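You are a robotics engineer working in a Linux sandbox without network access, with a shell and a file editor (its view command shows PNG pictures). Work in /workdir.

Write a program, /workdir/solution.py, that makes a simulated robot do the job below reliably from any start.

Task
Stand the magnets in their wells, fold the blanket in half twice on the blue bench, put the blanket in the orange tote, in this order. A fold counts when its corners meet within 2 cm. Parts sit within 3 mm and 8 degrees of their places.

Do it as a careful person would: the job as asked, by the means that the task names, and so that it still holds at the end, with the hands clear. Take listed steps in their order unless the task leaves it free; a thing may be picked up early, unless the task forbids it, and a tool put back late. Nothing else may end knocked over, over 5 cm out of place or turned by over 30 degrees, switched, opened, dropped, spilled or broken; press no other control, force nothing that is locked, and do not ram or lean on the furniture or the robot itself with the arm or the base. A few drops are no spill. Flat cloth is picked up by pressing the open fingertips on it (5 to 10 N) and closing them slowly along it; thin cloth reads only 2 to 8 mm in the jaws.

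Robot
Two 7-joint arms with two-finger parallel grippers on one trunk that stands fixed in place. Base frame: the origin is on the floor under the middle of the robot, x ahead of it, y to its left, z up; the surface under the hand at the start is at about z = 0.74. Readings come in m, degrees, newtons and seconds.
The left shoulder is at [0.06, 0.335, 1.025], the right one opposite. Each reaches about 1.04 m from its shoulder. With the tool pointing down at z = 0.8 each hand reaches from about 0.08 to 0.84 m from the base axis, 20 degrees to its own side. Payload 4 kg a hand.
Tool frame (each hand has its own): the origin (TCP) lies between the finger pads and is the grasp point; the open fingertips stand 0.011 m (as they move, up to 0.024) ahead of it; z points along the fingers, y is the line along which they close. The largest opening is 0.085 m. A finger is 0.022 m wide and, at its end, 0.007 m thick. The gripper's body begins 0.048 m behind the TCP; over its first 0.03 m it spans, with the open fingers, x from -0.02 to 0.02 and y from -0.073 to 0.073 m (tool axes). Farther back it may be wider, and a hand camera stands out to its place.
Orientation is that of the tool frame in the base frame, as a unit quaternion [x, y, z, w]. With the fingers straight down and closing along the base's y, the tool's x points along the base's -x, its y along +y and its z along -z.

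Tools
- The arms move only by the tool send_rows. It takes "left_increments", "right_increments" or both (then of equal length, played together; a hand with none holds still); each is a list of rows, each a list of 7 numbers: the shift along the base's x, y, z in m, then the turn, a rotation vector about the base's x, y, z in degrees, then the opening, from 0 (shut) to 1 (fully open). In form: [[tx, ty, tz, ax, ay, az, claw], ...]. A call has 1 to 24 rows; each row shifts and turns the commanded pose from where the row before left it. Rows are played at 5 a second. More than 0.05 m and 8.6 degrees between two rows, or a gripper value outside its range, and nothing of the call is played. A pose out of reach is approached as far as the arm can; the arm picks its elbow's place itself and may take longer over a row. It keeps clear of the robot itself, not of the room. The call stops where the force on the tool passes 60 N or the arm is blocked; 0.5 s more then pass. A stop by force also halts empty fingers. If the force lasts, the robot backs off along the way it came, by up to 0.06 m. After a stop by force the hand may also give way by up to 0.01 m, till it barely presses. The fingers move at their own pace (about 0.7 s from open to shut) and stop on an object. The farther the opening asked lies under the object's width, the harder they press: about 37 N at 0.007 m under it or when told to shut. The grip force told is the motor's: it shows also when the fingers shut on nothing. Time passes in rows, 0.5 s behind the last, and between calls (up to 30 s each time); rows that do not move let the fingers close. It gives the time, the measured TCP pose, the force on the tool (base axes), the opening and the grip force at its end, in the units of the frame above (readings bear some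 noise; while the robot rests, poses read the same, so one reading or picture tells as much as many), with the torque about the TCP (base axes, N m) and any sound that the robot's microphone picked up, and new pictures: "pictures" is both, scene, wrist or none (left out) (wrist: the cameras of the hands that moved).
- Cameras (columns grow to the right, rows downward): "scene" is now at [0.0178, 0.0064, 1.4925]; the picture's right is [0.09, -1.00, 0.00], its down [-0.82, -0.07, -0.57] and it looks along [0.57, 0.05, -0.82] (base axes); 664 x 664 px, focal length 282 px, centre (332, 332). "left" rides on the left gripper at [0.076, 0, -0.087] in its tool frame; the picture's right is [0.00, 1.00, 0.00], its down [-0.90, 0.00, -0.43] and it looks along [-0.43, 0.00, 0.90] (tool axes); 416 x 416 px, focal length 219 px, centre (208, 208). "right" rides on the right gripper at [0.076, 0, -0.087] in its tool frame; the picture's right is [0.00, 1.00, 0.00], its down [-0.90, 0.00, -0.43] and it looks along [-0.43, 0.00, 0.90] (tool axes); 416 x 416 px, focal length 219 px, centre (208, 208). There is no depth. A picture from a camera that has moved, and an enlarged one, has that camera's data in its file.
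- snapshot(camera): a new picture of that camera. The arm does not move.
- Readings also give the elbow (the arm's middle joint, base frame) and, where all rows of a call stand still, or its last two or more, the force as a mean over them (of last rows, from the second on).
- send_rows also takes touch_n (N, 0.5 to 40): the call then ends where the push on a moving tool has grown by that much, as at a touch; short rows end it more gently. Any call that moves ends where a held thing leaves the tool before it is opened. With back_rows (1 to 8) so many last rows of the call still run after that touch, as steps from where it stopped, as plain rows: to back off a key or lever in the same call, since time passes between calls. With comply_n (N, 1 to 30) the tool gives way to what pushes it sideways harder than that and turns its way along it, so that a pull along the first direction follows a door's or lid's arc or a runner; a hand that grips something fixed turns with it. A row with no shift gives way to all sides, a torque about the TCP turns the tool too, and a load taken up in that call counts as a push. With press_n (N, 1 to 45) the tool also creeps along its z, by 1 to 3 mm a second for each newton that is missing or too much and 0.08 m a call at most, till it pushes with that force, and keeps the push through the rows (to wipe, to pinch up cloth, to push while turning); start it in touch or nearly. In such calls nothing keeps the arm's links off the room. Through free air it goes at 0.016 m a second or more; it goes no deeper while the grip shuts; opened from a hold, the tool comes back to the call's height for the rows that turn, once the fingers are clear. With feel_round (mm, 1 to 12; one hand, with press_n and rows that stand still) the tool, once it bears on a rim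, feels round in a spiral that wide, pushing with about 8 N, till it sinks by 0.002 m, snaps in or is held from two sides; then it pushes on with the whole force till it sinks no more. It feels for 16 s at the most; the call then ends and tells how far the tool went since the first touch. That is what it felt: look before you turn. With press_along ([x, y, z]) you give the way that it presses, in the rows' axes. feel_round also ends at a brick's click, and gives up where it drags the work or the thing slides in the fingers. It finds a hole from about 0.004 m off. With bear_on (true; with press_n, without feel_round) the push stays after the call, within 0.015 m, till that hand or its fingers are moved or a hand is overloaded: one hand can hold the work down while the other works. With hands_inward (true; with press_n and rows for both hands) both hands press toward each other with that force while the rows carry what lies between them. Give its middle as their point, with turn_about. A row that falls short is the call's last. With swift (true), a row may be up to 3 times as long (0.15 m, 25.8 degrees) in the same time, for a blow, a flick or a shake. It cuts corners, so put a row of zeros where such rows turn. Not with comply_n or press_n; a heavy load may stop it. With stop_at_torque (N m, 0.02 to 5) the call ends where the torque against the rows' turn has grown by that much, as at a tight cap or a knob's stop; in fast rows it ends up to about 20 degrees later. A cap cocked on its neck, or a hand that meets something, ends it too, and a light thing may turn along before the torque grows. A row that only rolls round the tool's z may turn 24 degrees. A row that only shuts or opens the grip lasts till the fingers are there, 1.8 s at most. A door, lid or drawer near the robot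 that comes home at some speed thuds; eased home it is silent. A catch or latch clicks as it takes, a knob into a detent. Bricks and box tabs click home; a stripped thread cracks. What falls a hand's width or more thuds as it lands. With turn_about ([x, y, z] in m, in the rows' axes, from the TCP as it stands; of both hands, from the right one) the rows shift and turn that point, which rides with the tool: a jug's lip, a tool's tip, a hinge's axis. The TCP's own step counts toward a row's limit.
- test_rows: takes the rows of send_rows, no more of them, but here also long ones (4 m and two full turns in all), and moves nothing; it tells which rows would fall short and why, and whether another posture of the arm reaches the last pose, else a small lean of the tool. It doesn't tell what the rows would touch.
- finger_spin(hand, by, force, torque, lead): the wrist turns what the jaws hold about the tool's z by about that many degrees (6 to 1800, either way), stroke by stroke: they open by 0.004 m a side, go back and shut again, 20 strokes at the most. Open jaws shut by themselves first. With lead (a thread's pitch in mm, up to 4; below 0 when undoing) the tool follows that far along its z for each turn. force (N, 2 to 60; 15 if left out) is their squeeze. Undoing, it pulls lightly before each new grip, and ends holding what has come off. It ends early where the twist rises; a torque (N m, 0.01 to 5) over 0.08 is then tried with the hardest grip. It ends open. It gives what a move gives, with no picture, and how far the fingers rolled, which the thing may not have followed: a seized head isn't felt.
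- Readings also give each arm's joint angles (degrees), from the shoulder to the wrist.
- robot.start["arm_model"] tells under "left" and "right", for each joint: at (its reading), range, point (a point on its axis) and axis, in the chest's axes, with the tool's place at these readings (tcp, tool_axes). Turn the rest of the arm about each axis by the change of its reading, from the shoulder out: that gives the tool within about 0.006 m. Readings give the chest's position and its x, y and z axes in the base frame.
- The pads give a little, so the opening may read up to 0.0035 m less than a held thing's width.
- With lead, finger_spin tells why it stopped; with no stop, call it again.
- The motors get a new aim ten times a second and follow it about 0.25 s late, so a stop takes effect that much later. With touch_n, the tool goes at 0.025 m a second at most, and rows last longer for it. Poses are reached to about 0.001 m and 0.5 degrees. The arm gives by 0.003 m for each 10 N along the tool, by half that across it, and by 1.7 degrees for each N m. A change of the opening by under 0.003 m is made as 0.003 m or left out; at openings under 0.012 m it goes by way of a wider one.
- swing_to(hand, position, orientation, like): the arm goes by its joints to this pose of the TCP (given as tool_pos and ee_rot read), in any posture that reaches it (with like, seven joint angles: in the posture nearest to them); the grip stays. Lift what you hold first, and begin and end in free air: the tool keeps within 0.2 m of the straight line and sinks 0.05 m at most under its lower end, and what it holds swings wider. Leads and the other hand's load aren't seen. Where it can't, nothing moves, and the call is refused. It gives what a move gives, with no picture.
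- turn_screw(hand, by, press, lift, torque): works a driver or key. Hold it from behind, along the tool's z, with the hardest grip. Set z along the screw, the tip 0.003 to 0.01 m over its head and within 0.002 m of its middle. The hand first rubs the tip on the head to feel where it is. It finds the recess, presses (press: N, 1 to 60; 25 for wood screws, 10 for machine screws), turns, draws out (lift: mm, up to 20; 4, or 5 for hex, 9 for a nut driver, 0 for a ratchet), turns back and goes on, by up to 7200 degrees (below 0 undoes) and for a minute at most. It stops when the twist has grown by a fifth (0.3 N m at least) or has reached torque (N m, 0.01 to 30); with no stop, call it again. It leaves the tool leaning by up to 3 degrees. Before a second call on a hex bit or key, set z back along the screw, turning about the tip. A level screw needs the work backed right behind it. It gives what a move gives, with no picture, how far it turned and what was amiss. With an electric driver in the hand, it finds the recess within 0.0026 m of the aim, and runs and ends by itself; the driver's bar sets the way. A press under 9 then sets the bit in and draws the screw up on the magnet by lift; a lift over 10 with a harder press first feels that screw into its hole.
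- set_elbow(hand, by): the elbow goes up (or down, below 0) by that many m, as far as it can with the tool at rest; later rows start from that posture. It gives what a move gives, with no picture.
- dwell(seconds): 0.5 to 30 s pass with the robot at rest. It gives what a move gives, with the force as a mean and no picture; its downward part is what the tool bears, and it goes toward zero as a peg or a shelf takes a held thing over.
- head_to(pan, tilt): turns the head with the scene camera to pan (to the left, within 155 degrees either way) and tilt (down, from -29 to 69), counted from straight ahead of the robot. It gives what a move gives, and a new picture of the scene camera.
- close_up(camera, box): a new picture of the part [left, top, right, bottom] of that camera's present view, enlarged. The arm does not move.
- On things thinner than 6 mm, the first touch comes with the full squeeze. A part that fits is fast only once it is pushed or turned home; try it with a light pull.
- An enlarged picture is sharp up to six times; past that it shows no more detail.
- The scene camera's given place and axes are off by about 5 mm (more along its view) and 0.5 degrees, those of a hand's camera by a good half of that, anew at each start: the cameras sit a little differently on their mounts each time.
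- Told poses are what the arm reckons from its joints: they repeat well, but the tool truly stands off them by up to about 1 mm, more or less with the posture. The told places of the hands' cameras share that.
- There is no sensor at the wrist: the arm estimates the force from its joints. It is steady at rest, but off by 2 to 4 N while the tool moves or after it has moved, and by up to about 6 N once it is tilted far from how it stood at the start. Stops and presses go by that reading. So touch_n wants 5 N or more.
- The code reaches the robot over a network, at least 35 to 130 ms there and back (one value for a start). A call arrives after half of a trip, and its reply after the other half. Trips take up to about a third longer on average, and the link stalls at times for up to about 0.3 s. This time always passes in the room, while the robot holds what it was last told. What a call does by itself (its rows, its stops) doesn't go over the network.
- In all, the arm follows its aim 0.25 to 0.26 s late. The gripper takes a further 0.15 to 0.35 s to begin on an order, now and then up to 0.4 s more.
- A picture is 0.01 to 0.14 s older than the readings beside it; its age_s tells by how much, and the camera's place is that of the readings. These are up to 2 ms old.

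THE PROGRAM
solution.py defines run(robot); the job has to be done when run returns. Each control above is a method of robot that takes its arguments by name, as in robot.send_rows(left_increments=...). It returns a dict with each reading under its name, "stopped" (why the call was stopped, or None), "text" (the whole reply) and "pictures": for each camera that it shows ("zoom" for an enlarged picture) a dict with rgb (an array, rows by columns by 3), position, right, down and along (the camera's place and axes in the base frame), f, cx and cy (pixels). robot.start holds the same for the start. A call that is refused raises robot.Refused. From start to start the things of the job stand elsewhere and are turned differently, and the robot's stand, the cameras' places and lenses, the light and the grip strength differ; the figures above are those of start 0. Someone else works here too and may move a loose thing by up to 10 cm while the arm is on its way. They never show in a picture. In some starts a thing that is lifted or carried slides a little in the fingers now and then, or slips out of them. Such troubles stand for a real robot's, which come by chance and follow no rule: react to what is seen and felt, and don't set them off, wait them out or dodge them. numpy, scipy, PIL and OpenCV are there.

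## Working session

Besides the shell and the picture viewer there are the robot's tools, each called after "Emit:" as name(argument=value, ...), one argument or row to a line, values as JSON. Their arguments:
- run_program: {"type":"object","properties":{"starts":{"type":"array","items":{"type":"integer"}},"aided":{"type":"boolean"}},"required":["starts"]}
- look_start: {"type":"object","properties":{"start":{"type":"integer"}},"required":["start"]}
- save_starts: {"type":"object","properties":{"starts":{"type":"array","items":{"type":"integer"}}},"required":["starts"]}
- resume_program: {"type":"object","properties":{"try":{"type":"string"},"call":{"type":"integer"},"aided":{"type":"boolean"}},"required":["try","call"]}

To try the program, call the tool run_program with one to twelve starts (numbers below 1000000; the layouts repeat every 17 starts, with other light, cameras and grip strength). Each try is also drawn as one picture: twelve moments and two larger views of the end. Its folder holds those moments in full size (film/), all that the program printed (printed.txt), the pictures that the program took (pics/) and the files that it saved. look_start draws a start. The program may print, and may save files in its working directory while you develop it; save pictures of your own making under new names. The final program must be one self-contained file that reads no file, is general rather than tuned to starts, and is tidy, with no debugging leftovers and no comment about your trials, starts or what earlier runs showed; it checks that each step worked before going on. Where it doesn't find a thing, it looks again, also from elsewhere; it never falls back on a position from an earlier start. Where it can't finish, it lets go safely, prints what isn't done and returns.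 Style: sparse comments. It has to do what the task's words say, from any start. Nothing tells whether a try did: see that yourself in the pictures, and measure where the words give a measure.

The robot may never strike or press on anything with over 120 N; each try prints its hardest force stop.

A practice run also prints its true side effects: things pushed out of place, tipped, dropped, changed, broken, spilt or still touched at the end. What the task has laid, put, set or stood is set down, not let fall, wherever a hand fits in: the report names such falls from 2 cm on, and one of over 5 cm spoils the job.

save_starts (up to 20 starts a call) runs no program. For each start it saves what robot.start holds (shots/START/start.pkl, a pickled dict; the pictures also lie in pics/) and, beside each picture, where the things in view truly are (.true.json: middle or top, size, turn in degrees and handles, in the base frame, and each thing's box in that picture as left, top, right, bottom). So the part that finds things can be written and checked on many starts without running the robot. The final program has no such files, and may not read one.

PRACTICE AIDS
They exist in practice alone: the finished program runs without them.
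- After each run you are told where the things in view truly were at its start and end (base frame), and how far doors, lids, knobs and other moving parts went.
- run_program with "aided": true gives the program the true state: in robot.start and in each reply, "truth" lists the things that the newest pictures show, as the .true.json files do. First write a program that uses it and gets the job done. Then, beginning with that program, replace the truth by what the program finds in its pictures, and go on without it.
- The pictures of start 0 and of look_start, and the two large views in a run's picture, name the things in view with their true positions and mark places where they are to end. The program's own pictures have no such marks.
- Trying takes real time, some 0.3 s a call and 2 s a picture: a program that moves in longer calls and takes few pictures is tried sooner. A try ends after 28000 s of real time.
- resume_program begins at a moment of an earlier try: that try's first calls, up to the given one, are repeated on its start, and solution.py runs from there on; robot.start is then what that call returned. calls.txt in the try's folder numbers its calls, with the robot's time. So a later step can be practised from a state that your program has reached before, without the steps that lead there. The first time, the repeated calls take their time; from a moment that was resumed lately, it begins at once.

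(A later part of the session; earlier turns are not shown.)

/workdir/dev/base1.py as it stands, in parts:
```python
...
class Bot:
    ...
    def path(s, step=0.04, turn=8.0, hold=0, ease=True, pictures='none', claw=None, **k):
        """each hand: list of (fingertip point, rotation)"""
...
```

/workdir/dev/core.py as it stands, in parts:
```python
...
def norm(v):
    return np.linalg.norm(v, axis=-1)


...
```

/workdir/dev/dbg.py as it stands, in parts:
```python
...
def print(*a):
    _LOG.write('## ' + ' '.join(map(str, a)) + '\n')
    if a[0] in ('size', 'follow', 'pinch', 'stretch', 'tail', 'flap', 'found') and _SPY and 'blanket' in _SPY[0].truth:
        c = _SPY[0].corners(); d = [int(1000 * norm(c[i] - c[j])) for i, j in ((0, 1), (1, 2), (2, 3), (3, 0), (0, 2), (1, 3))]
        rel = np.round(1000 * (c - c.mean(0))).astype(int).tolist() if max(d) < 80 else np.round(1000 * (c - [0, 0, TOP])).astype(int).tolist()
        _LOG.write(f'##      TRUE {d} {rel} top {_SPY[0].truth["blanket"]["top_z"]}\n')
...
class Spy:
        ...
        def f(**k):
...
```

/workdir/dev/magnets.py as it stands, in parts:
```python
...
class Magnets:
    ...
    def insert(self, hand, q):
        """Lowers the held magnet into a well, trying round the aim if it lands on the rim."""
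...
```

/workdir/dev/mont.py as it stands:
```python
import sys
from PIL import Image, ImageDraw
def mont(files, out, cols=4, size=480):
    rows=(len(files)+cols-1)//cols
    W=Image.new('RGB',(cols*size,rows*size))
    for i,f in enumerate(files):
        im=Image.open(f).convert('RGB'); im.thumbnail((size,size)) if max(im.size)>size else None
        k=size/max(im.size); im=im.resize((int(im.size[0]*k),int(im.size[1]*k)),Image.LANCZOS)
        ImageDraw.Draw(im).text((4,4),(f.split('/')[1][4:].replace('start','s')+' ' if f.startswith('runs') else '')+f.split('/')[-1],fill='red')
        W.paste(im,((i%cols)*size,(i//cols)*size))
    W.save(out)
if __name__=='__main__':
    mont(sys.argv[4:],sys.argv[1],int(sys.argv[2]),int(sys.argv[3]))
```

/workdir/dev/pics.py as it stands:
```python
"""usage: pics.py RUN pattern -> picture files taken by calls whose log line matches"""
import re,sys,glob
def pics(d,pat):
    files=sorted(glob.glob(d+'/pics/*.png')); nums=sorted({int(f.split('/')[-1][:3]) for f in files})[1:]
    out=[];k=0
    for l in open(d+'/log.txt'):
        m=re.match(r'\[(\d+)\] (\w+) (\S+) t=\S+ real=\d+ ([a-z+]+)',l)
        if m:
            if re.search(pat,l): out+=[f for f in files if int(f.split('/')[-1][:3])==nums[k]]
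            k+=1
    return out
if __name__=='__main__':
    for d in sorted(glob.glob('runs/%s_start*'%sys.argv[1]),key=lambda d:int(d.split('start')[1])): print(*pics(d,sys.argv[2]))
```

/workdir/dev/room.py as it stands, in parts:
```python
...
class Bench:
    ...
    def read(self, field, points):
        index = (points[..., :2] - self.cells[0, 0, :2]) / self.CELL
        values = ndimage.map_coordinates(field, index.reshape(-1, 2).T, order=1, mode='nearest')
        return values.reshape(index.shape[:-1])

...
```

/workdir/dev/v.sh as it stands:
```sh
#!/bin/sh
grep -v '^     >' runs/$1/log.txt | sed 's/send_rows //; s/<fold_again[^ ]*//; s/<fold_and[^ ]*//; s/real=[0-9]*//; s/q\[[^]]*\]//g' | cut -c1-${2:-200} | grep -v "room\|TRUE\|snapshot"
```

```bash
cd /workdir && cat > dev/finds.py <<'E'
import sys,re
sys.path.insert(0,'dev')
from pics import pics
from mont import mont
def finds(d):
    out=[];fs=pics(d,r'.')
    import glob
    files=sorted(glob.glob(d+'/pics/*.png')); nums=sorted({int(f.split('/')[-1][:3]) for f in files})[1:]
    k=0;last=None
    for l in open(d+'/log.txt'):
        m=re.match(r'\[(\d+)\] (\w+) (\S+) t=\S+ real=\d+ ([a-z+]+)',l)
        if m:
            if 'overlook' in l or 'snapshot' in l: 
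                c=[f for f in files if int(f.split('/')[-1][:3])==nums[k]]
                if 'overlook' in l: last=c
                elif last is not None: last=c+last
            k+=1
        if l.startswith('## found') and len(l.split())<7 and '(' in l and last:
            out.append(last); last=None
    return out
if __name__=='__main__':
    import numpy as np
    from PIL import Image
    res=[]
    for s in sys.argv[3:]:
        for c in finds('runs/%s_start%s'%(sys.argv[2],s)):
            def y(f):
                a=np.asarray(Image.open(f).convert('RGB')).astype(float); return ((a[...,2]<0.7*a[...,1])&(a[...,1]>0.75*a[...,0])&(a[...,1]<0.95*a[...,0])).sum()
            res.append(max(c,key=y))
    mont(res,sys.argv[1],7,256); print(len(res))
E
python3 dev/finds.py v/a.png 082 68 74 83 70 75
```

```text
36
```

View /workdir/v/a.png

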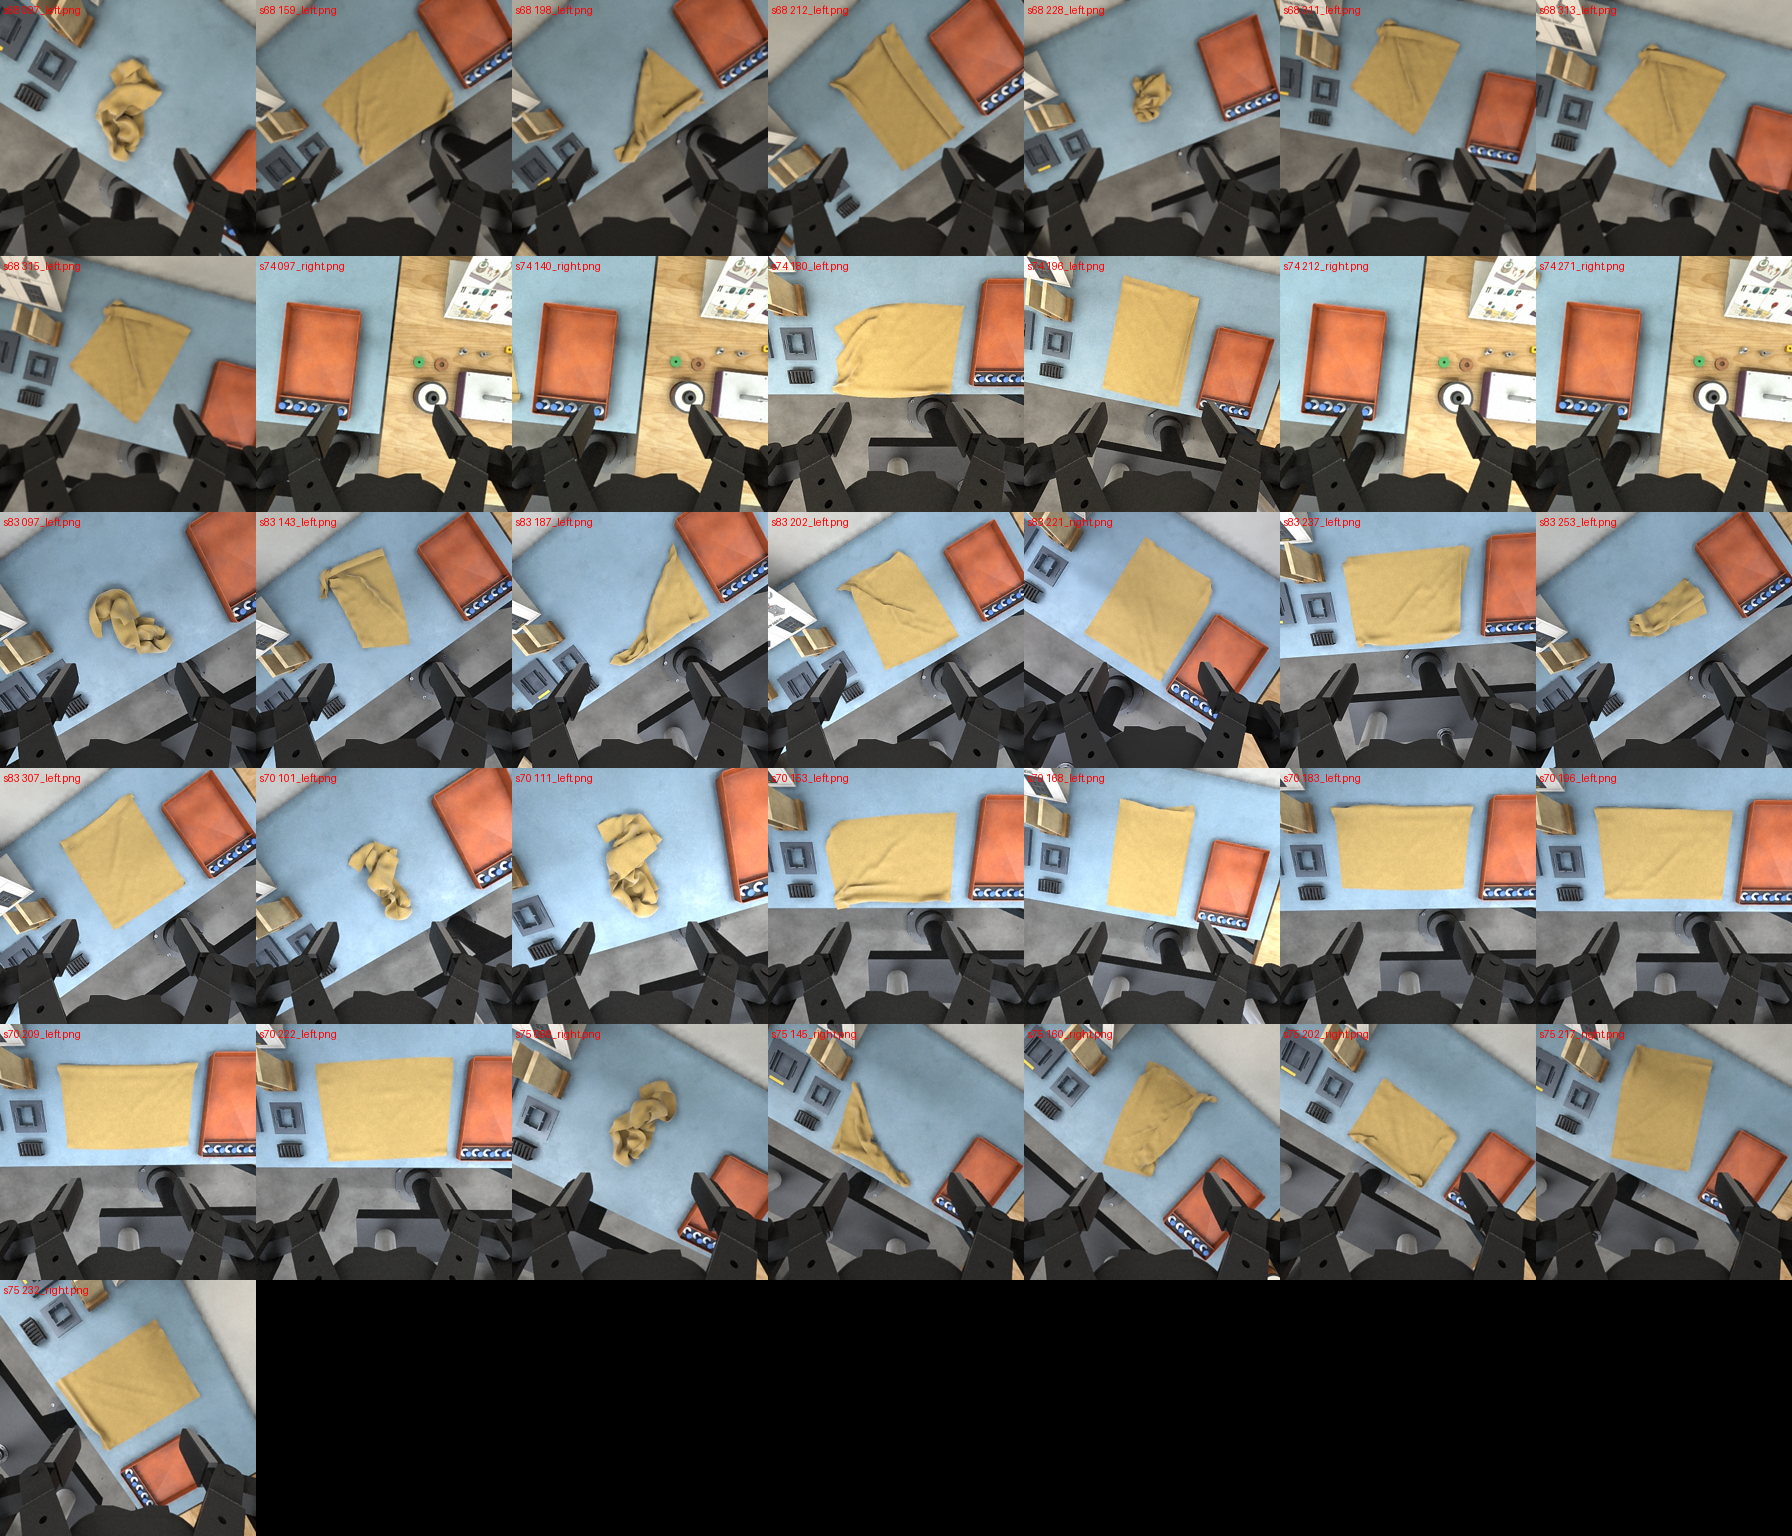

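```bash
cd /workdir && g(){ grep -n -B$3 -m1 "$2" runs/082_start$1/log.txt | cut -d- -f2- | grep -v '^     > \(  \|pict\)' | grep -v snapshot | sed 's/send_rows //; s/real=[0-9]*//; s/<fold_and[^ ]*//' | cut -c1-330; echo; }; g 68 'SETBACK a hand did not' 26; g 83 'SETBACK a hand did not' 30; g 74 'SETBACK the blanket slipped' 34
```

```text
## found 0.011964107676969093 (0.31180498003959656, 0.47548845410346985)
##      TRUE [266, 459, 313, 444, 530, 541] [[462, 344, 7], [453, 78, 11], [912, 63, 7], [905, 376, 12]] top 0.775
## size [-57.2668   9.2103] [-63.3804 -68.7   ] [10.2578  1.7803  0.8232  2.4726] [ 4.7875  8.8232  8.0295 11.1377] [0.34018713, 0.91665965] [0.4551 0.3769 0.8724 0.359  0.4407 0.0857 0.9249 0.0776]
##      TRUE [266, 459, 313, 444, 530, 541] [[462, 344, 7], [453, 78, 11], [912, 63, 7], [905, 376, 12]] top 0.775
## hem 0.355 0.061 1.16 0.029 True -1.9365544861751403 [0.4532 0.2306 0.74  ]
## spreading [97.5, 55.2, 96.4]
## hem 0.475 0.014 0.36 0.026 False 87.97725943196019 [0.679  0.0746 0.74  ]
## spreading [7.3, 80.0, 5.4]
[175] reach<spread<unfold t=433.6   | l [0.8844 0.0968 0.8095] F[-1.7, 0.0, 1.9] gap 0.0846 g0.0 q[ 18  63  -6  55  37  27 -44] | r [0.475  0.1125 0.8107] F[-1.9, 0.2, -0.1] gap 0.085 g0.1 q[ 70  45  16  92  28  33 -85]
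[176] gather<spread<unfold t=435.1   | l [0.8848 0.0974 0.751 ] F[-0.7, -0.3, 2.0] gap 0.0449 g0.0 q[ 20  68  -1  56  38  21 -49] | r [0.4758 0.1115 0.7495] F[-1.2, 0.3, 0.9] gap 0.0445 g0.1 q[ 72  52  19  94  29  25 -90]
     c [[0.462, 0.344, 0.747], [0.457, 0.075, 0.754], [0.912, 0.063, 0.748], [0.905, 0.376, 0.752]] open 0.79 top 0.775
[177] gather<spread<unfold t=436.5   | l [0.8854 0.0969 0.7478] F[-1.0, 0.3, 5.4] gap 0.0449 g0.2 q[ 20  68  -1  56  38  20 -50] | r [0.4771 0.1122 0.7437] F[-1.3, -1.4, 8.7] gap 0.0449 g1.0 q[ 73  52  20  93  29  25 -90]
     c [[0.462, 0.344, 0.747], [0.452, 0.074, 0.744], [0.914, 0.065, 0.745], [0.905, 0.376, 0.753]] open 0.79 top 0.776
[178] gather<spread<unfold t=439.5   | l [0.8863 0.0953 0.7494] F[-3.5, -3.1, 8.2] gap 0.0105 g0.6 q[ 20  68  -1  56  38  20 -49] | r [0.4776 0.1123 0.7456] F[-0.3, -0.5, 7.1] gap 0.0105 g0.0 q[ 73  52  20  94  29  25 -90]
     c [[0.464, 0.343, 0.747], [0.454, 0.091, 0.741], [0.902, 0.078, 0.767], [0.906, 0.374, 0.751]] open 0.79 top 0.774
## pinch [(0.0105, 8.2), (0.0105, 7.1)]
##      TRUE [252, 448, 296, 443, 512, 533] [[464, 343, 7], [454, 91, 1], [902, 78, 27], [906, 374, 11]] top 0.774
[179] lift<take_along<spread<unfold t=441.0   | l [0.886  0.0956 0.7493] F[-2.4, -1.9, 7.1] gap 0.0035 g7.6 q[ 20  68  -1  56  38  20 -49] | r [0.4777 0.1106 0.7456] F[0.1, -2.1, 6.1] gap 0.0027 g5.0 q[ 72  52  19  94  29  25 -90]
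     c [[0.462, 0.34, 0.747], [0.455, 0.094, 0.741], [0.913, 0.08, 0.752], [0.906, 0.374, 0.751]] open 0.78 top 0.774
## lifted [(0.0035, 7.6), (0.0027, 5.0)]
[180] lift<take_along<spread<unfold t=442.1   | l [0.8845 0.0979 0.7676] F[-1.4, -1.3, 0.6] gap 0.002 g3.6 q[ 19  66  -2  56  37  22 -48] | r [0.476  0.1114 0.7666] F[-1.2, -0.1, -0.5] gap 0.0027 g4.7 q[ 72  50  18  93  29  27 -88]
     c [[0.462, 0.341, 0.747], [0.453, 0.101, 0.748], [0.913, 0.105, 0.767], [0.906, 0.374, 0.751]] open 0.77 top 0.779
## lifted [(0.002, 3.6), (0.0027, 4.7)]
[181] follow<take_along<spread<unfold t=445.6   | l [0.7238 0.2798 1.1062] F[-1.6, -1.2, -0.1] gap 0.0008 g0.1 q[ 15  24  -3  75  33  52 -67] | r [0.3968 0.0695 1.1058] F[-1.5, 1.8, -1.9] gap 0.0027 g4.9 q[ 57  10   2  86  10  61 -25]
     > stopped in row 14 (left hand): the held thing left the tool; the commanded pose is now the measured one
     c [[0.355, 0.123, 0.812], [0.384, 0.048, 1.089], [0.508, 0.111, 0.753], [0.53, 0.15, 0.741]] open 0.18 top 1.12
437:## SETBACK a hand did not get to its place 445.6

##      TRUE [326, 450, 304, 400, 577, 474] [[430, 369, 1], [756, 355, 1], [774, -95, 1], [477, -29, 1]] top 0.775
## size [-12.4474 -47.8813] [-4.8024 -6.5761] [6.1997 1.4869 0.9924 9.5052] [17.4313  5.4075  9.476  21.3227] [0.23345192, 0.45424494] [ 0.7781  0.379   0.7885 -0.0835  0.428   0.3751  0.4415 -0.0518]
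##      TRUE [326, 450, 304, 400, 577, 474] [[430, 369, 1], [756, 355, 1], [774, -95, 1], [477, -29, 1]] top 0.775
## hem 0.355 0.035 0.89 0.121 False -88.36065035840817 [0.5949 0.3756 0.74  ]
## spreading [312.6, 39.0, 309.7]
## hem 0.355 0.062 1.44 0.257 False -0.9862910164377183 [0.4383 0.2227 0.74  ]
## hem 0.475 0.025 0.18 0.134 True -178.4937922081071 [0.7823 0.1335 0.74  ]
## spreading [7.4, 849.5, 5.8]
[197] reach<spread<unfold t=508.3   | l [0.7291 0.3507 0.8103] F[-0.2, 0.0, 0.9] gap 0.0852 g0.0 q[ -6  44  -6  94  18  13 -15] | r [0.4612 0.3424 0.8106] F[1.5, -0.8, -1.3] gap 0.0852 g0.0 q[ 74  69   1  40  43  63 -90]
[198] gather<spread<unfold t=509.9   | l [0.7298 0.3479 0.7489] F[-1.5, 2.5, 4.9] gap 0.044 g0.1 q[ -3  50  -2  95  18   5 -17] | r [0.4625 0.3414 0.7501] F[2.5, -1.9, 0.6] gap 0.044 g0.1 q[ 74  75   0  39  45  61 -94]
     c [[0.42, 0.36, 0.741], [0.756, 0.355, 0.741], [0.774, -0.095, 0.741], [0.475, -0.03, 0.741]] open 0.91 top 0.774
[199] gather<spread<unfold t=511.3   | l [0.7293 0.3488 0.7453] F[-0.4, 1.6, 5.0] gap 0.044 g0.1 q[ -3  50  -2  95  18   5 -17] | r [0.4635 0.3429 0.7484] F[1.1, -1.8, 7.3] gap 0.0444 g1.6 q[ 74  76   0  38  45  61 -94]
     c [[0.42, 0.361, 0.741], [0.756, 0.355, 0.741], [0.773, -0.095, 0.741], [0.473, -0.031, 0.741]] open 0.91 top 0.774
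[200] gather<spread<unfold t=512.8   | l [0.7299 0.349  0.745 ] F[-1.3, 1.0, 8.0] gap 0.044 g0.7 q[ -3  51  -2  95  18   4 -17] | r [0.4639 0.3434 0.7484] F[0.8, -2.1, 8.3] gap 0.0444 g1.7 q[ 74  76   0  38  45  61 -94]
     c [[0.421, 0.362, 0.741], [0.756, 0.355, 0.741], [0.773, -0.095, 0.741], [0.472, -0.032, 0.741]] open 0.91 top 0.773
[201] gather<spread<unfold t=515.8   | l [0.7316 0.3494 0.7472] F[0.0, 3.4, 8.2] gap 0.0096 g2.0 q[ -2  50  -1  95  18   4 -17] | r [0.4641 0.3433 0.7505] F[1.7, -0.9, 8.1] gap 0.0128 g7.0 q[ 74  76   0  38  45  62 -93]
     c [[0.424, 0.349, 0.746], [0.759, 0.353, 0.741], [0.773, -0.085, 0.741], [0.456, -0.034, 0.741]] open 0.88 top 0.769
## pinch [(0.0096, 8.2), (0.0128, 8.1)]
##      TRUE [335, 438, 321, 384, 556, 491] [[424, 349, 6], [759, 353, 1], [773, -85, 1], [456, -34, 1]] top 0.769
[202] lift<take_along<spread<unfold t=517.4   | l [0.7302 0.3489 0.7461] F[0.4, 2.8, 5.2] gap 0.0028 g12.4 q[ -3  50  -2  95  18   5 -17] | r [0.464  0.3431 0.7504] F[1.7, -1.2, 6.2] gap 0.002 g36.1 q[ 74  75   0  39  45  61 -94]
     c [[0.431, 0.36, 0.755], [0.758, 0.353, 0.741], [0.774, -0.08, 0.741], [0.456, -0.029, 0.741]] open 0.87 top 0.77
## lifted [(0.0028, 12.4), (0.002, 36.1)]
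[203] lift<take_along<spread<unfold t=518.6   | l [0.7296 0.3489 0.768 ] F[-0.6, 0.8, 0.0] gap 0.0024 g11.3 q[ -3  48  -3  94  18   8 -16] | r [0.4633 0.3419 0.768 ] F[2.6, -0.9, -1.5] gap 0.002 g35.3 q[ 74  74   0  39  44  62 -92]
     c [[0.426, 0.353, 0.764], [0.762, 0.348, 0.75], [0.774, -0.076, 0.741], [0.456, -0.028, 0.741]] open 0.85 top 0.781
## lifted [(0.0024, 11.3), (0.002, 35.3)]
[204] follow<take_along<spread<unfold t=524.3   | l [0.9259 0.2552 1.2041] F[-1.9, 1.9, 1.3] gap 0.0024 g11.7 q[ 11  46   2  28  15  54 -91] | r [0.817  0.0217 1.2039] F[1.3, -0.8, -3.4] gap 0.002 g36.4 q[  9  54 -54  16  25  70  49]
     c [[0.79, -0.006, 1.191], [0.942, 0.27, 1.179], [0.987, 0.303, 0.784], [0.833, -0.001, 0.782]] open 0.13 top 1.213
[205] follow<take_along<spread<unfold t=525.6   | l [0.9382 0.2401 1.2013] F[-2.8, 0.3, 1.5] gap 0.0024 g11.6 q[  9  49   0  23  11  55 -91] | r [0.8351 0.0092 1.201 ] F[1.1, -0.2, -1.7] gap 0.002 g35.7 q[ 15  58 -51   1  28  77  58]
     > right hand out of reach, approached as far as the arm can: row 2 (row 2: joint 4 at its end (1 is at the shoulder); short by 0.024 m and 6.0 degrees)
     c [[0.81, -0.02, 1.188], [0.954, 0.252, 1.174], [1.019, 0.279, 0.785], [0.855, -0.011, 0.779]] open 0.12 top 1.212
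512:## SETBACK a hand did not get to its place 525.6

[159] reach<view_at<overlook<inspect<find t=386.1  right+left | l [0.5543 0.273  1.2046] F[0.1, 0.1, 0.7] gap 0.0853 g0.2 q[ -2  15 -19  59  13  91 -26] | r [ 0.556  -0.278   1.0598] F[-0.8, 0.8, -0.1] gap 0.085 g0.1 q[12  7  8 98 -2 50  2]
## found 0.0 (0.3498586416244507, 0.47899916768074036)
##      TRUE [352, 470, 287, 454, 590, 530] [[432, 128, 1], [448, 480, 1], [918, 463, 8], [884, 178, 1]] top 0.759
## size [-5.997  -3.3076] [ -2.1436 -40.7876] [3.1789 0.9546 1.0288 1.2487] [3.6996 0.8718 7.6175 6.2036] [0.019501882, 0.26585817] [0.4478 0.4806 0.9165 0.4624 0.428  0.1283 0.8993 0.1486]
##      TRUE [352, 470, 287, 454, 590, 530] [[432, 128, 1], [448, 480, 1], [918, 463, 8], [884, 178, 1]] top 0.759
## hem 0.355 0.009 0.03 0.031 False -2.821827728517121 [0.4406 0.3071 0.74  ]
## spreading [69.2, 62.9, 66.0]
## hem 0.475 0.014 0.13 0.051 False -267.5497085680688 [0.6628 0.1409 0.74  ]
## spreading [9.2, 157.0, 8.7]
## hem 0.355 0.043 0.61 0.056 False -184.2418556210405 [0.9041 0.3064 0.74  ]
## hem 0.475 0.008 0.49 0.039 False -91.6529402045703 [0.6853 0.4736 0.74  ]
## spreading [1923.3, 336.9, 1917.9]
[160] reach<spread<unfold t=393.4   | l [0.8666 0.1795 0.8107] F[1.1, 0.3, 1.3] gap 0.0853 g0.1 q[  9  63 -12  51  28  41 -32] | r [0.4573 0.1619 0.8101] F[0.3, -0.4, 1.2] gap 0.085 g0.0 q[ 72  47  13  86  28  36 -83]
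[161] gather<spread<unfold t=395.0   | l [0.8655 0.1804 0.7487] F[0.6, -0.4, 1.1] gap 0.0443 g0.0 q[  9  67 -11  54  32  34 -36] | r [0.4581 0.1616 0.7486] F[-0.6, 0.5, 0.1] gap 0.0446 g0.1 q[ 74  54  16  88  30  29 -88]
     c [[0.432, 0.128, 0.741], [0.448, 0.48, 0.741], [0.918, 0.463, 0.748], [0.884, 0.179, 0.741]] open 0.93 top 0.758
[162] gather<spread<unfold t=396.4   | l [0.867  0.1794 0.7457] F[-0.6, 0.1, 7.7] gap 0.0446 g0.5 q[ 10  67 -11  54  32  33 -36] | r [0.458  0.1631 0.744 ] F[-0.9, -0.6, 7.0] gap 0.0454 g0.3 q[ 74  54  16  88  30  28 -88]
     c [[0.43, 0.129, 0.741], [0.448, 0.48, 0.741], [0.918, 0.463, 0.748], [0.885, 0.178, 0.741]] open 0.94 top 0.758
[163] gather<spread<unfold t=399.7   | l [0.8682 0.1791 0.7478] F[0.2, -0.3, 8.4] gap 0.0119 g0.4 q[ 10  67 -10  54  32  32 -37] | r [0.4585 0.1641 0.746 ] F[0.1, 0.1, 8.3] gap 0.0112 g1.0 q[ 74  54  16  88  30  28 -88]
     c [[0.431, 0.145, 0.741], [0.444, 0.47, 0.741], [0.916, 0.466, 0.746], [0.888, 0.193, 0.741]] open 0.89 top 0.759
## pinch [(0.0119, 8.4), (0.0112, 8.3)]
##      TRUE [325, 472, 274, 459, 581, 523] [[431, 145, 1], [444, 470, 1], [916, 466, 6], [888, 193, 1]] top 0.759
[164] lift<take_along<spread<unfold t=401.2   | l [0.8672 0.1789 0.7478] F[0.8, -0.4, 5.7] gap 0.0014 g0.1 q[ 10  67 -11  54  32  33 -36] | r [0.4583 0.1627 0.7457] F[-0.3, 0.0, 4.3] gap 0.0029 g5.8 q[ 74  54  16  88  29  28 -88]
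     c [[0.432, 0.144, 0.741], [0.439, 0.462, 0.741], [0.911, 0.467, 0.746], [0.887, 0.192, 0.741]] open 0.89 top 0.759
## lifted [(0.0014, 0.1), (0.0029, 5.8)]
[165] lift<take_along<spread<unfold t=402.3   | l [0.8655 0.18   0.7653] F[0.8, -1.3, 0.8] gap 0.0014 g0.0 q[  9  66 -11  54  31  35 -35] | r [0.4577 0.162  0.7678] F[-0.3, 1.7, -0.9] gap 0.0029 g5.1 q[ 74  51  16  88  29  31 -87]
     > stopped in row 2 (left hand): the held thing left the tool; the commanded pose is now the measured one
     c [[0.43, 0.155, 0.746], [0.439, 0.462, 0.741], [0.909, 0.467, 0.746], [0.885, 0.184, 0.741]] open 0.89 top 0.78
## lifted [(0.0014, 0.0), (0.0029, 5.1)]
[166] follow<take_along<spread<unfold t=408.5   | l [0.3737 0.5277 1.086 ] F[0.6, 0.9, 0.3] gap 0.0 g17.7 q[  8  10  15  93  29  87 -82] | r [0.3653 0.1206 1.0855] F[0.7, -0.2, -0.5] gap 0.0029 g4.5 q[ 39  15  -6  86 -23  59  54]
     c [[0.369, 0.095, 1.063], [0.361, 0.06, 0.784], [0.567, 0.339, 0.745], [0.527, 0.084, 0.741]] open 0.3 top 1.098
[167] follow<take_along<spread<unfold t=409.9   | l [0.3648 0.5311 1.0849] F[0.1, 0.6, 0.4] gap 0.0 g17.8 q[  7  10  15  94  29  87 -82] | r [0.3652 0.1218 1.0846] F[0.1, 0.2, -1.1] gap 0.0029 g5.3 q[ 38  15  -6  86 -23  60  55]
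     c [[0.369, 0.096, 1.062], [0.365, 0.062, 0.783], [0.567, 0.339, 0.745], [0.527, 0.084, 0.741]] open 0.3 top 1.098
## follow [0.0, 0.0029]
##      TRUE [281, 344, 258, 357, 445, 168] [[369, 96, 322], [365, 62, 43], [567, 339, 5], [527, 84, 1]] top 1.098
405:## SETBACK the blanket slipped out 409.9
```

```bash
cd /workdir && R=runs/082_start; python3 dev/mont.py v/a.png 4 416 ${R}68/pics/159_left.png ${R}74/pics/140_left.png ${R}83/pics/143_left.png ${R}68/pics/311_left.png ${R}74/pics/196_left.png ${R}74/pics/271_left.png ${R}70/pics/168_left.png ${R}83/pics/221_right.png; f(){ grep -E '^## ' runs/082_start$1/log.txt | sed 's/^## //' | awk '/STAGE magnets/{p=1} /STAGE half/{p=0} p' | grep -vE '^(room|shift|lifted|pinch|shed|follow|  +TRUE)' | sed 's/np.float[0-9]*//g; s/array//g' | sed -E 's/([0-9]\.[0-9]{3})[0-9]+/\1/g' | cut -c1-150; }; f 74; echo; f 70; echo; f 83
```

```text
STAGE magnets 147.6
rough [(459.9, 'left', 7.500), (1.3, 'right', 0.000)]
found 0.0 (0.172, 0.292)
tail (0.100, 0.109) -26.565 True 0.008 [63.434 35.      0.    ]
stretch 0.519
flap [(([ 0.08 , -0.088]), True, 0.398), (([ 0.08 , -0.088]), True, 0.398), (([ 0.079, -0.089]), True, 0.399), (([ 0.08 , -0.088]), True, 0.398), (([0
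stretch 0.440
STAGE rough 251.6
found 0.0 (0.280, 0.487)
tail (0.036, 0.032) 10.807 True 0.015 [70.807 30.      0.    ]
stretch 0.517
flap [(([ 0.136, -0.067]), True, 0.352), (([ 0.136, -0.067]), True, 0.352), (([ 0.243, -0.243]), False, 0.494), (([ 0.136, -0.067]), True, 0.352), (([
stretch 0.385
STAGE rough 345.6
found 0.0 (0.470, 0.356)
hem 0.355 0.031 1.07 0.055 False 86.884 [0.560 0.113 0.74  ]
spreading [9.3, 112.6, 6.2]
hem 0.355 0.085 0.15 0.238 False -181.457 [0.726  0.239 0.74  ]
STAGE spread 382.1
found 0.0 (0.349, 0.478)
size [-5.997  -3.307] [ -2.143 -40.787] [3.178 0.954 1.028 1.248] [3.699 0.871 7.617 6.203] [0.019, 0.265] [0.447 0.480 0.916 0.462 0.428  0.128 0.899
hem 0.355 0.009 0.03 0.031 False -2.821 [0.440 0.307 0.74  ]
spreading [69.2, 62.9, 66.0]
hem 0.475 0.014 0.13 0.051 False -267.549 [0.662 0.140 0.74  ]
spreading [9.2, 157.0, 8.7]
hem 0.355 0.043 0.61 0.056 False -184.241 [0.904 0.306 0.74  ]
hem 0.475 0.008 0.49 0.039 False -91.652 [0.685 0.473 0.74  ]
spreading [1923.3, 336.9, 1917.9]
SETBACK the blanket slipped out 409.9
found 0.0 (0.185, 0.163)
tail (0.213, 0.071) -13.420 True 12.063 [61.580 40.      0.    ]
tail (0.068, 0.092) -18.171 True 0.024 [71.828 30.      0.    ]
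stretch 0.384
tail (0.051, 0.078) -5.927 False 0.004 [-35.927  10.       0.    ]
stretch 0.536
flap [(([ 0.244, -0.132]), False, 0.392), (([0.134, 0.12 ]), True, 0.208), (([ 0.304, -0.199]), False, 0.457), (([0.134, 0.12 ]), True, 0.208), (([0.1
stretch 0.268
short [5.8, 7.2, 4.0]
STAGE rough 576.4
found 0.0 (0.343, 0.428)
size [-149.861  -27.966 ] [-12.868 -57.616] [ 3.023  1.548  15.505  1.741] [ 5.281  6.572 14.886 10.977] [0.017, 0.862] [0.635 0.567 0.940 0.454 0.463
hem 0.355 0.01 0.06 0.031 False -30.075 [0.561 0.427 0.74  ]
spreading [1119.6, 63.9, 1119.2]
hem 0.475 0.05 0.15 0.04 True 75.287 [0.682 0.22   0.74  ]
spreading [46.4, 461.7, 45.9]
hem 0.355 0.064 1.94 0.099 False -188.736 [0.915 0.310 0.74  ]
hem 0.355 0.109 0.06 0.515 False -119.235 [0.758 0.518 0.74  ]
tail (0.090, -0.057) 33.571 False 8.434 [93.571 40.      0.    ]
tail (0.090, -0.057) 42.862 False 25.422 [102.863  40.       0.    ]
tail (0.078, -0.070) 45.543 False 34.717 [105.543  40.       0.    ]
tail (0.081, -0.075) 46.439 False 44.421 [106.440  40.       0.    ]
SETBACK could not pinch the trailing end 666.2
tail (0.087, -0.072) 40.105 False 27.326 [100.106  40.       0.    ]
tail (0.070, -0.068) 33.993 False 6.203 [93.993 40.      0.    ]
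tail (0.079, -0.095) 34.672 False 26.784 [94.673 40.     0.   ]
tail (0.076, -0.091) 32.577 False 17.480 [92.577 40.      0.    ]
SETBACK could not pinch the trailing end 744.3
tail (0.084, -0.123) 38.336 False 69.765 [98.337 40.      0.    ]
tail (0.082, -0.136) 41.294 False 100.708 [101.295  40.      0.   ]
tail (0.055, -0.140) 27.518 False 28.906 [87.519 40.      0.    ]
Traceback (most recent call last):

STAGE magnets 159.0
rough [(450.4, 'left', 8.003), (1.3, 'right', 0.503)]
found 0.0 (0.299, 0.165)
SETBACK could not pick up the blanket 177.3
found 0.0 (0.172, 0.305)
tail (0.044, 0.022) 0.081 True 0.058 [75.584 30.      0.    ]
stretch 0.583
flap [(([ 0.155, -0.06 ]), True, 0.369), (([ 0.147, -0.041]), True, 0.355), (([ 0.16 , -0.063]), False, 0.37), (([ 0.147, -0.041]), True, 0.355), (([ 
stretch 0.433
STAGE rough 278.5
found 0.0 (0.326, 0.476)
size [-10.608 -21.879] [-34.260 -62.936] [1.104 8.986 2.609 4.157] [ 6.900 38.377   1.097  7.684] [0.261, 0.710] [0.751 0.131 0.716 0.594 0.430 0.119 
hem 0.355 0.107 1.5 0.155 True -87.802 [0.516 0.586 0.74  ]
spreading [1420.2, 844.6, 1423.8]
hem 0.355 0.04 1.07 0.03 False -268.123 [0.585 0.125 0.74  ]
spreading [9.7, 127.5, 6.4]
hem 0.475 0.068 0.05 0.147 False -176.196 [0.731 0.333 0.74  ]
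spreading [21.5, 886.6, 20.2]
STAGE spread 323.8
found 0.0 (0.470, 0.315)
size [-44.311 -18.230] [-40.985 -46.303] [9.580 0.871 1.394 0.797] [5.196 0.951 2.897 3.804] [0.002, 0.306] [0.435 0.450 0.866  0.456 0.437 0.136 0.89
hem 0.355 0.043 0.0 0.023 True 0.644 [0.437 0.292 0.74  ]
spreading [104.9, 66.8, 101.1]
hem 0.475 0.008 0.67 0.017 False -267.942 [0.674 0.142 0.74  ]
spreading [9.2, 200.0, 8.6]
hem 0.475 0.037 0.05 0.049 False -89.095 [0.659 0.452 0.74  ]
spreading [1387.8, 161.7, 1388.0]
STAGE spread 360.7
found 0.0 (0.483, 0.294)
size [-10.572  -6.606] [-65.443 -65.339] [1.080 1.069 2.217 2.283] [2.329 7.083 7.314 5.256] [0.017, 0.022] [0.765 0.110 0.777 0.574 0.475 0.115 0.487
hem 0.475 0.008 0.0 0.036 False -1.188 [0.487 0.348 0.74  ]
spreading [311.1, 13.2, 310.4]
hem 0.355 0.073 0.05 0.022 True 88.519 [0.624 0.109 0.74  ]
spreading [9.3, 147.7, 6.4]
hem 0.475 -0.008 0.06 0.013 False -179.992 [0.768 0.345 0.74  ]
hem 0.355 0.08 0.05 0.028 True -90.329 [0.630 0.583 0.74  ]
spreading [2114.2, 1103.2, 2124.1]
STAGE spread 393.7
found 0.0 (0.471, 0.322)
size [-10.631 -14.858] [-44.860 -32.002] [0.926 0.827 1.060 0.098] [0.569 3.546 2.653 1.568] [0.021, 0.100] [0.764 0.103 0.777 0.568 0.454 0.106 0.454
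hem 0.475 0.019 0.37 0.031 False -0.203 [0.453 0.338 0.74  ]
hem 0.355 0.043 0.06 0.017 True 89.157 [0.609 0.104 0.74  ]
spreading [8.7, 131.0, 6.9]
hem 0.475 0.005 0.08 0.022 False -180.833 [0.770 0.338 0.74  ]
spreading [19.8, 1531.5, 18.8]
hem 0.355 0.04 0.34 0.027 True -89.262 [0.613 0.57   0.74  ]
spreading [1938.7, 854.5, 1947.4]
STAGE spread 429.3
found 0.0 (0.298, 0.481)
size [-13.056   -7.654] [-59.651 -67.352] [1.231 0.703 1.252 2.733] [2.892 5.583 9.063 6.551] [0.043, 0.061] [0.761 0.560 0.761 0.098 0.466 0.562 0.47
hem 0.355 0.07 0.13 0.037 True -89.661 [0.620 0.565  0.74  ]
spreading [1822.7, 880.7, 1831.0]
hem 0.475 0.01 0.04 0.054 False 0.513 [0.477 0.331 0.74  ]
spreading [218.9, 13.1, 217.9]
hem 0.355 0.07 0.16 0.028 True 89.333 [0.621 0.092 0.74  ]
spreading [9.2, 143.7, 6.4]
hem 0.475 -0.004 0.22 0.032 False -179.520 [0.767 0.326 0.74  ]
STAGE spread 464.5
found 0.0 (0.352, 0.473)
size [-2.085 -9.982] [-5.407 -5.118] [0.902  1.071 0.998 1.044] [6.308 9.717 2.835 3.897] [0.085, 0.113] [0.775 0.575 0.800 0.102 0.426 0.555 0.450 0.
STAGE flat 468.4
half [2.4, 0.2, 0.1, 0.0, 0.0, 1.6, 0.0, 0.0]

STAGE magnets 154.2
rough [(2.7, 'left', 7.426), (0.8, 'right', -0.073)]
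found 0.0 (0.310, 0.190)
tail (0.058, -0.028) 21.936 True 1.325e-05 [66.863 20.      0.    ]
stretch 0.518
flap [(([ 0.252, -0.235]), True, 0.485), (([0.126, 0.12 ]), True, 0.209), (([ 0.252, -0.235]), True, 0.485), (([0.126, 0.121]), True, 0.208), (([0.126
stretch 0.289
short [4.4, 4.8, 2.8]
STAGE rough 260.0
found 0.0 (0.312, 0.407)
hem 0.355 0.09 1.69 0.092 True -194.689 [0.927 0.084 0.74  ]
tail (0.065, -0.021) -7.262 True 9.718e-05 [52.664 20.      0.    ]
stretch 0.534
flap [(([ 0.12 , -0.036]), True, 0.338), (([ 0.12 , -0.036]), True, 0.338), (([ 0.336, -0.266]), False, 0.526), (([0.091, 0.102]), True, 0.252), (([0.
stretch 0.382
STAGE rough 359.8
found 0.0 (0.265, 0.533)
hem 0.355 0.043 0.36 0.096 True 85.934 [ 0.594 -0.101  0.74  ]
spreading [7.6, 40.2, 5.8]
hem 0.475 0.09 1.97 0.23 True -3.986 [0.449 0.106 0.74  ]
STAGE spread 404.7
found 0.0 (0.356, 0.458)
size [-40.045 -27.739] [  8.421  -60.191] [9.681 3.000 0.698 3.001] [ 6.173  8.994 13.611 20.533 ] [0.071, 0.534] [ 0.486  0.325  0.918   0.272  0.445
hem 0.355 0.001 0.25 0.022 False -5.655 [0.473 0.148 0.74  ]
spreading [116.2, 29.4, 114.1]
hem 0.475 0.092 0.22 0.223 True -269.045 [ 0.648  -0.024  0.74  ]
hem 0.355 -0.014 0.47 0.367 False -97.145 [0.676  0.302 0.74  ]
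hem 0.475 0.106 0.47 0.367 False -97.145 [0.676  0.302 0.74  ]
STAGE spread 442.7
found 0.0 (0.444, 0.357)
size [-39.337 -33.179] [-7.978  -0.440] [1.964 1.221  1.266 1.131] [ 1.774  1.880 33.124  2.694] [0.095, 0.107] [ 0.894  0.243  0.458  0.238  0.900 -0
hem 0.475 0.034 0.12 0.02 True -89.708 [0.676 0.241 0.74  ]
spreading [261.7, 9.0, 259.6]
hem 0.355 0.002 0.4 0.013 False 0.314 [0.455 0.062 0.74  ]
hem 0.355 -0.011 0.34 0.205 False -268.450 [ 0.643 -0.109  0.74  ]
hem 0.475 0.109 0.34 0.205 True -268.450 [ 0.643 -0.109  0.74  ]
hem 0.355 0.047 0.18 0.072 False -179.495 [0.901 0.087 0.74  ]
spreading [549.8, 1903.2, 547.4]
STAGE spread 485.1
found 0.0 (0.352, 0.474)
size [-12.447 -47.881] [-4.802 -6.576] [6.199 1.486 0.992 9.505] [17.431  5.407  9.476  21.322] [0.233, 0.454] [ 0.778  0.379   0.788 -0.083  0.428   
hem 0.355 0.035 0.89 0.121 False -88.360 [0.594 0.375 0.74  ]
spreading [312.6, 39.0, 309.7]
hem 0.355 0.062 1.44 0.257 False -0.986 [0.438 0.222 0.74  ]
hem 0.475 0.025 0.18 0.134 True -178.493 [0.782 0.133 0.74  ]
spreading [7.4, 849.5, 5.8]
SETBACK a hand did not get to its place 525.6
found 0.0 (0.337, 0.167)
tail (0.221, 0.038) -6.192 True 0.094 [53.733 40.      0.    ]
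stretch 0.449
tail (0.026, 0.052) 27.735 True 0.0 [-17.337  10.       0.    ]
stretch 0.520
flap [(([0.064, 0.095]), True, 0.275), (([0.064, 0.095]), True, 0.275), (([ 0.3  , -0.191]), False, 0.443), (([0.064, 0.094]), True, 0.275), (([0.064,
stretch 0.303
short [4.4, 4.1, 2.1]
STAGE rough 677.6
found 0.0 (0.359, 0.446)
size [-57.801 -39.929] [-1.450 -6.900] [5.449 1.056  1.221 0.771] [5.144 0.856 5.101 1.913 ] [0.063, 0.302] [ 0.504  0.295  0.920  0.268  0.489 -0.057
STAGE flat 681.3
refine left 0.4
refine right -7.4
half [0.7, 0.3, 0.1, 0.0, 0.9, 0.9, 0.0, 0.0]
```

View /workdir/v/a.png

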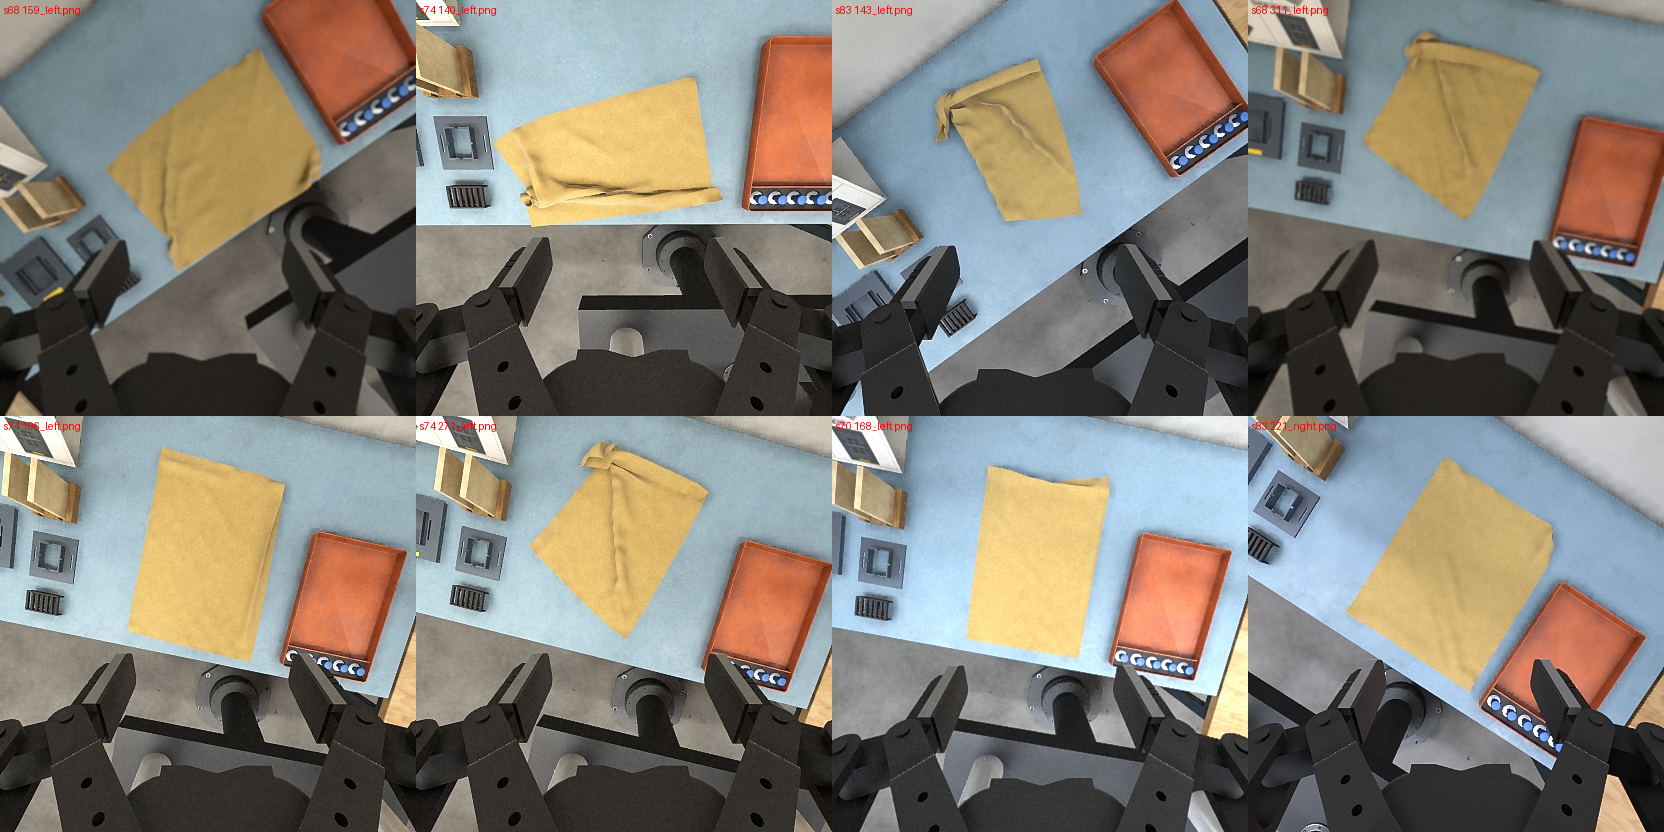

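```bash
cd /workdir && python3 - <<'E'
import sys,re,glob
sys.path.insert(0,'dev')
from finds import finds
from mont import mont
import numpy as np
from PIL import Image
res=[]
for d in sorted(glob.glob('runs/0[678]*_start*')):
    try: L=open(d+'/log.txt').read().split('\n')
    except: continue
    for i,l in enumerate(L):
        if l.startswith('## STAGE flat'):
            sz=[x for x in L[:i] if x.startswith('## size')]
            if not sz: continue
            tr=[x for x in L[:i] if 'TRUE' in x]
            nxt=[j for j in range(i,len(L)) if L[j].startswith('## STAGE half')]
            if not nxt or not tr: continue
            c=[x for x in L[:nxt[0]] if x.startswith('     c ')][-1]
            c=np.array(eval(c[7:c.index(']]')+2]))
            D=np.linalg.norm(c[:,None]-c[None],axis=-1)+np.eye(4)
            m=re.findall(r'\[([^\]]*)\]',sz[-1])
            f=lambda s:[int(round(float(v))) for v in s.replace(',',' ').split()]
            print(d[5:],'len',f(m[0]),'wid',f(m[1]),'str',f(m[2]),'blunt',f(m[3]),'TRUE',re.findall(r'\[([^\]]*)\]',tr[-1])[0],'pairs',sorted(set(np.round(1000*D.min(1)).astype(int).tolist())))
E
```

```text
067_start39 len [-14, 4] wid [2, -18] str [2, 2, 1, 1] blunt [5, 5, 9, 4] TRUE 342, 468, 355, 458, 581, 578 pairs [5, 6]
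067_start43 len [-6, 0] wid [-1, -5] str [1, 1, 2, 1] blunt [2, 1, 4, 3] TRUE 340, 467, 353, 474, 592, 576 pairs [4, 23]
067_start46 len [2, -19] wid [-5, -10] str [2, 1, 1, 1] blunt [4, 8, 4, 18] TRUE 352, 472, 341, 434, 595, 545 pairs [6, 7]
067_start48 len [-6, -5] wid [-7, -8] str [1, 1, 1, 1] blunt [5, 3, 5, 1] TRUE 351, 471, 354, 467, 589, 584 pairs [6, 10]
068_start53 len [-4, -6] wid [-5, -6] str [2, 1, 1, 1] blunt [6, 5, 3, 1] TRUE 354, 473, 351, 469, 591, 586 pairs [6, 10]
068_start56 len [4, -17] wid [-6, -4] str [4, 1, 1, 1] blunt [6, 9, 2, 3] TRUE 344, 469, 352, 467, 589, 577 pairs [5, 7]
068_start58 len [-7, -9] wid [-9, -1] str [1, 1, 2, 2] blunt [6, 7, 1, 2] TRUE 347, 461, 352, 471, 584, 580 pairs [9, 15]
068_start60 len [-3, 0] wid [0, -1] str [1, 1, 2, 1] blunt [7, 4, 8, 6] TRUE 348, 471, 350, 473, 588, 586 pairs [4, 5]
068_start63 len [-13, -1] wid [-2, -16] str [1, 2, 1, 1] blunt [7, 2, 6, 3] TRUE 350, 460, 346, 473, 587, 577 pairs [4, 9]
068_start66 len [4, -22] wid [-5, -6] str [4, 2, 1, 1] blunt [7, 7, 3, 6] TRUE 339, 469, 354, 470, 589, 578 pairs [3, 7]
082_start69 len [-5, -2] wid [-4, -3] str [2, 1, 1, 1] blunt [6, 5, 4, 12] TRUE 347, 470, 332, 453, 585, 561 pairs [6, 25]
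082_start70 len [-2, -10] wid [-5, -5] str [1, 1, 1, 1] blunt [6, 10, 3, 4] TRUE 351, 467, 345, 468, 584, 582 pairs [2]
082_start71 len [-4, -4] wid [-2, -4] str [1, 1, 1, 1] blunt [4, 1, 6, 4] TRUE 349, 468, 353, 475, 584, 591 pairs [3, 14]
082_start73 len [-6, 4] wid [4, -5] str [6, 2, 1, 1] blunt [7, 11, 6, 10] TRUE 344, 466, 355, 435, 563, 577 pairs [4, 5]
082_start75 len [-3, -37] wid [-3, 1] str [2, 6, 1, 2] blunt [5, 7, 3, 1] TRUE 344, 462, 337, 460, 586, 560 pairs [4, 11]
082_start77 len [-35, -42] wid [-8, -2] str [8, 1, 1, 1] blunt [2, 14, 4, 1] TRUE 302, 424, 348, 427, 554, 514 pairs [5, 10]
082_start80 len [-2, -48] wid [-5, 3] str [3, 1, 1, 2] blunt [2, 9, 4, 4] TRUE 351, 469, 349, 414, 583, 542 pairs [2, 15]
082_start82 len [4, -16] wid [-1, -6] str [3, 2, 1, 1] blunt [8, 5, 3, 29] TRUE 287, 434, 354, 472, 587, 517 pairs [5, 9]
082_start83 len [-58, -40] wid [-1, -7] str [5, 1, 1, 1] blunt [5, 1, 5, 2] TRUE 343, 377, 349, 403, 546, 495 pairs [10, 18]
```

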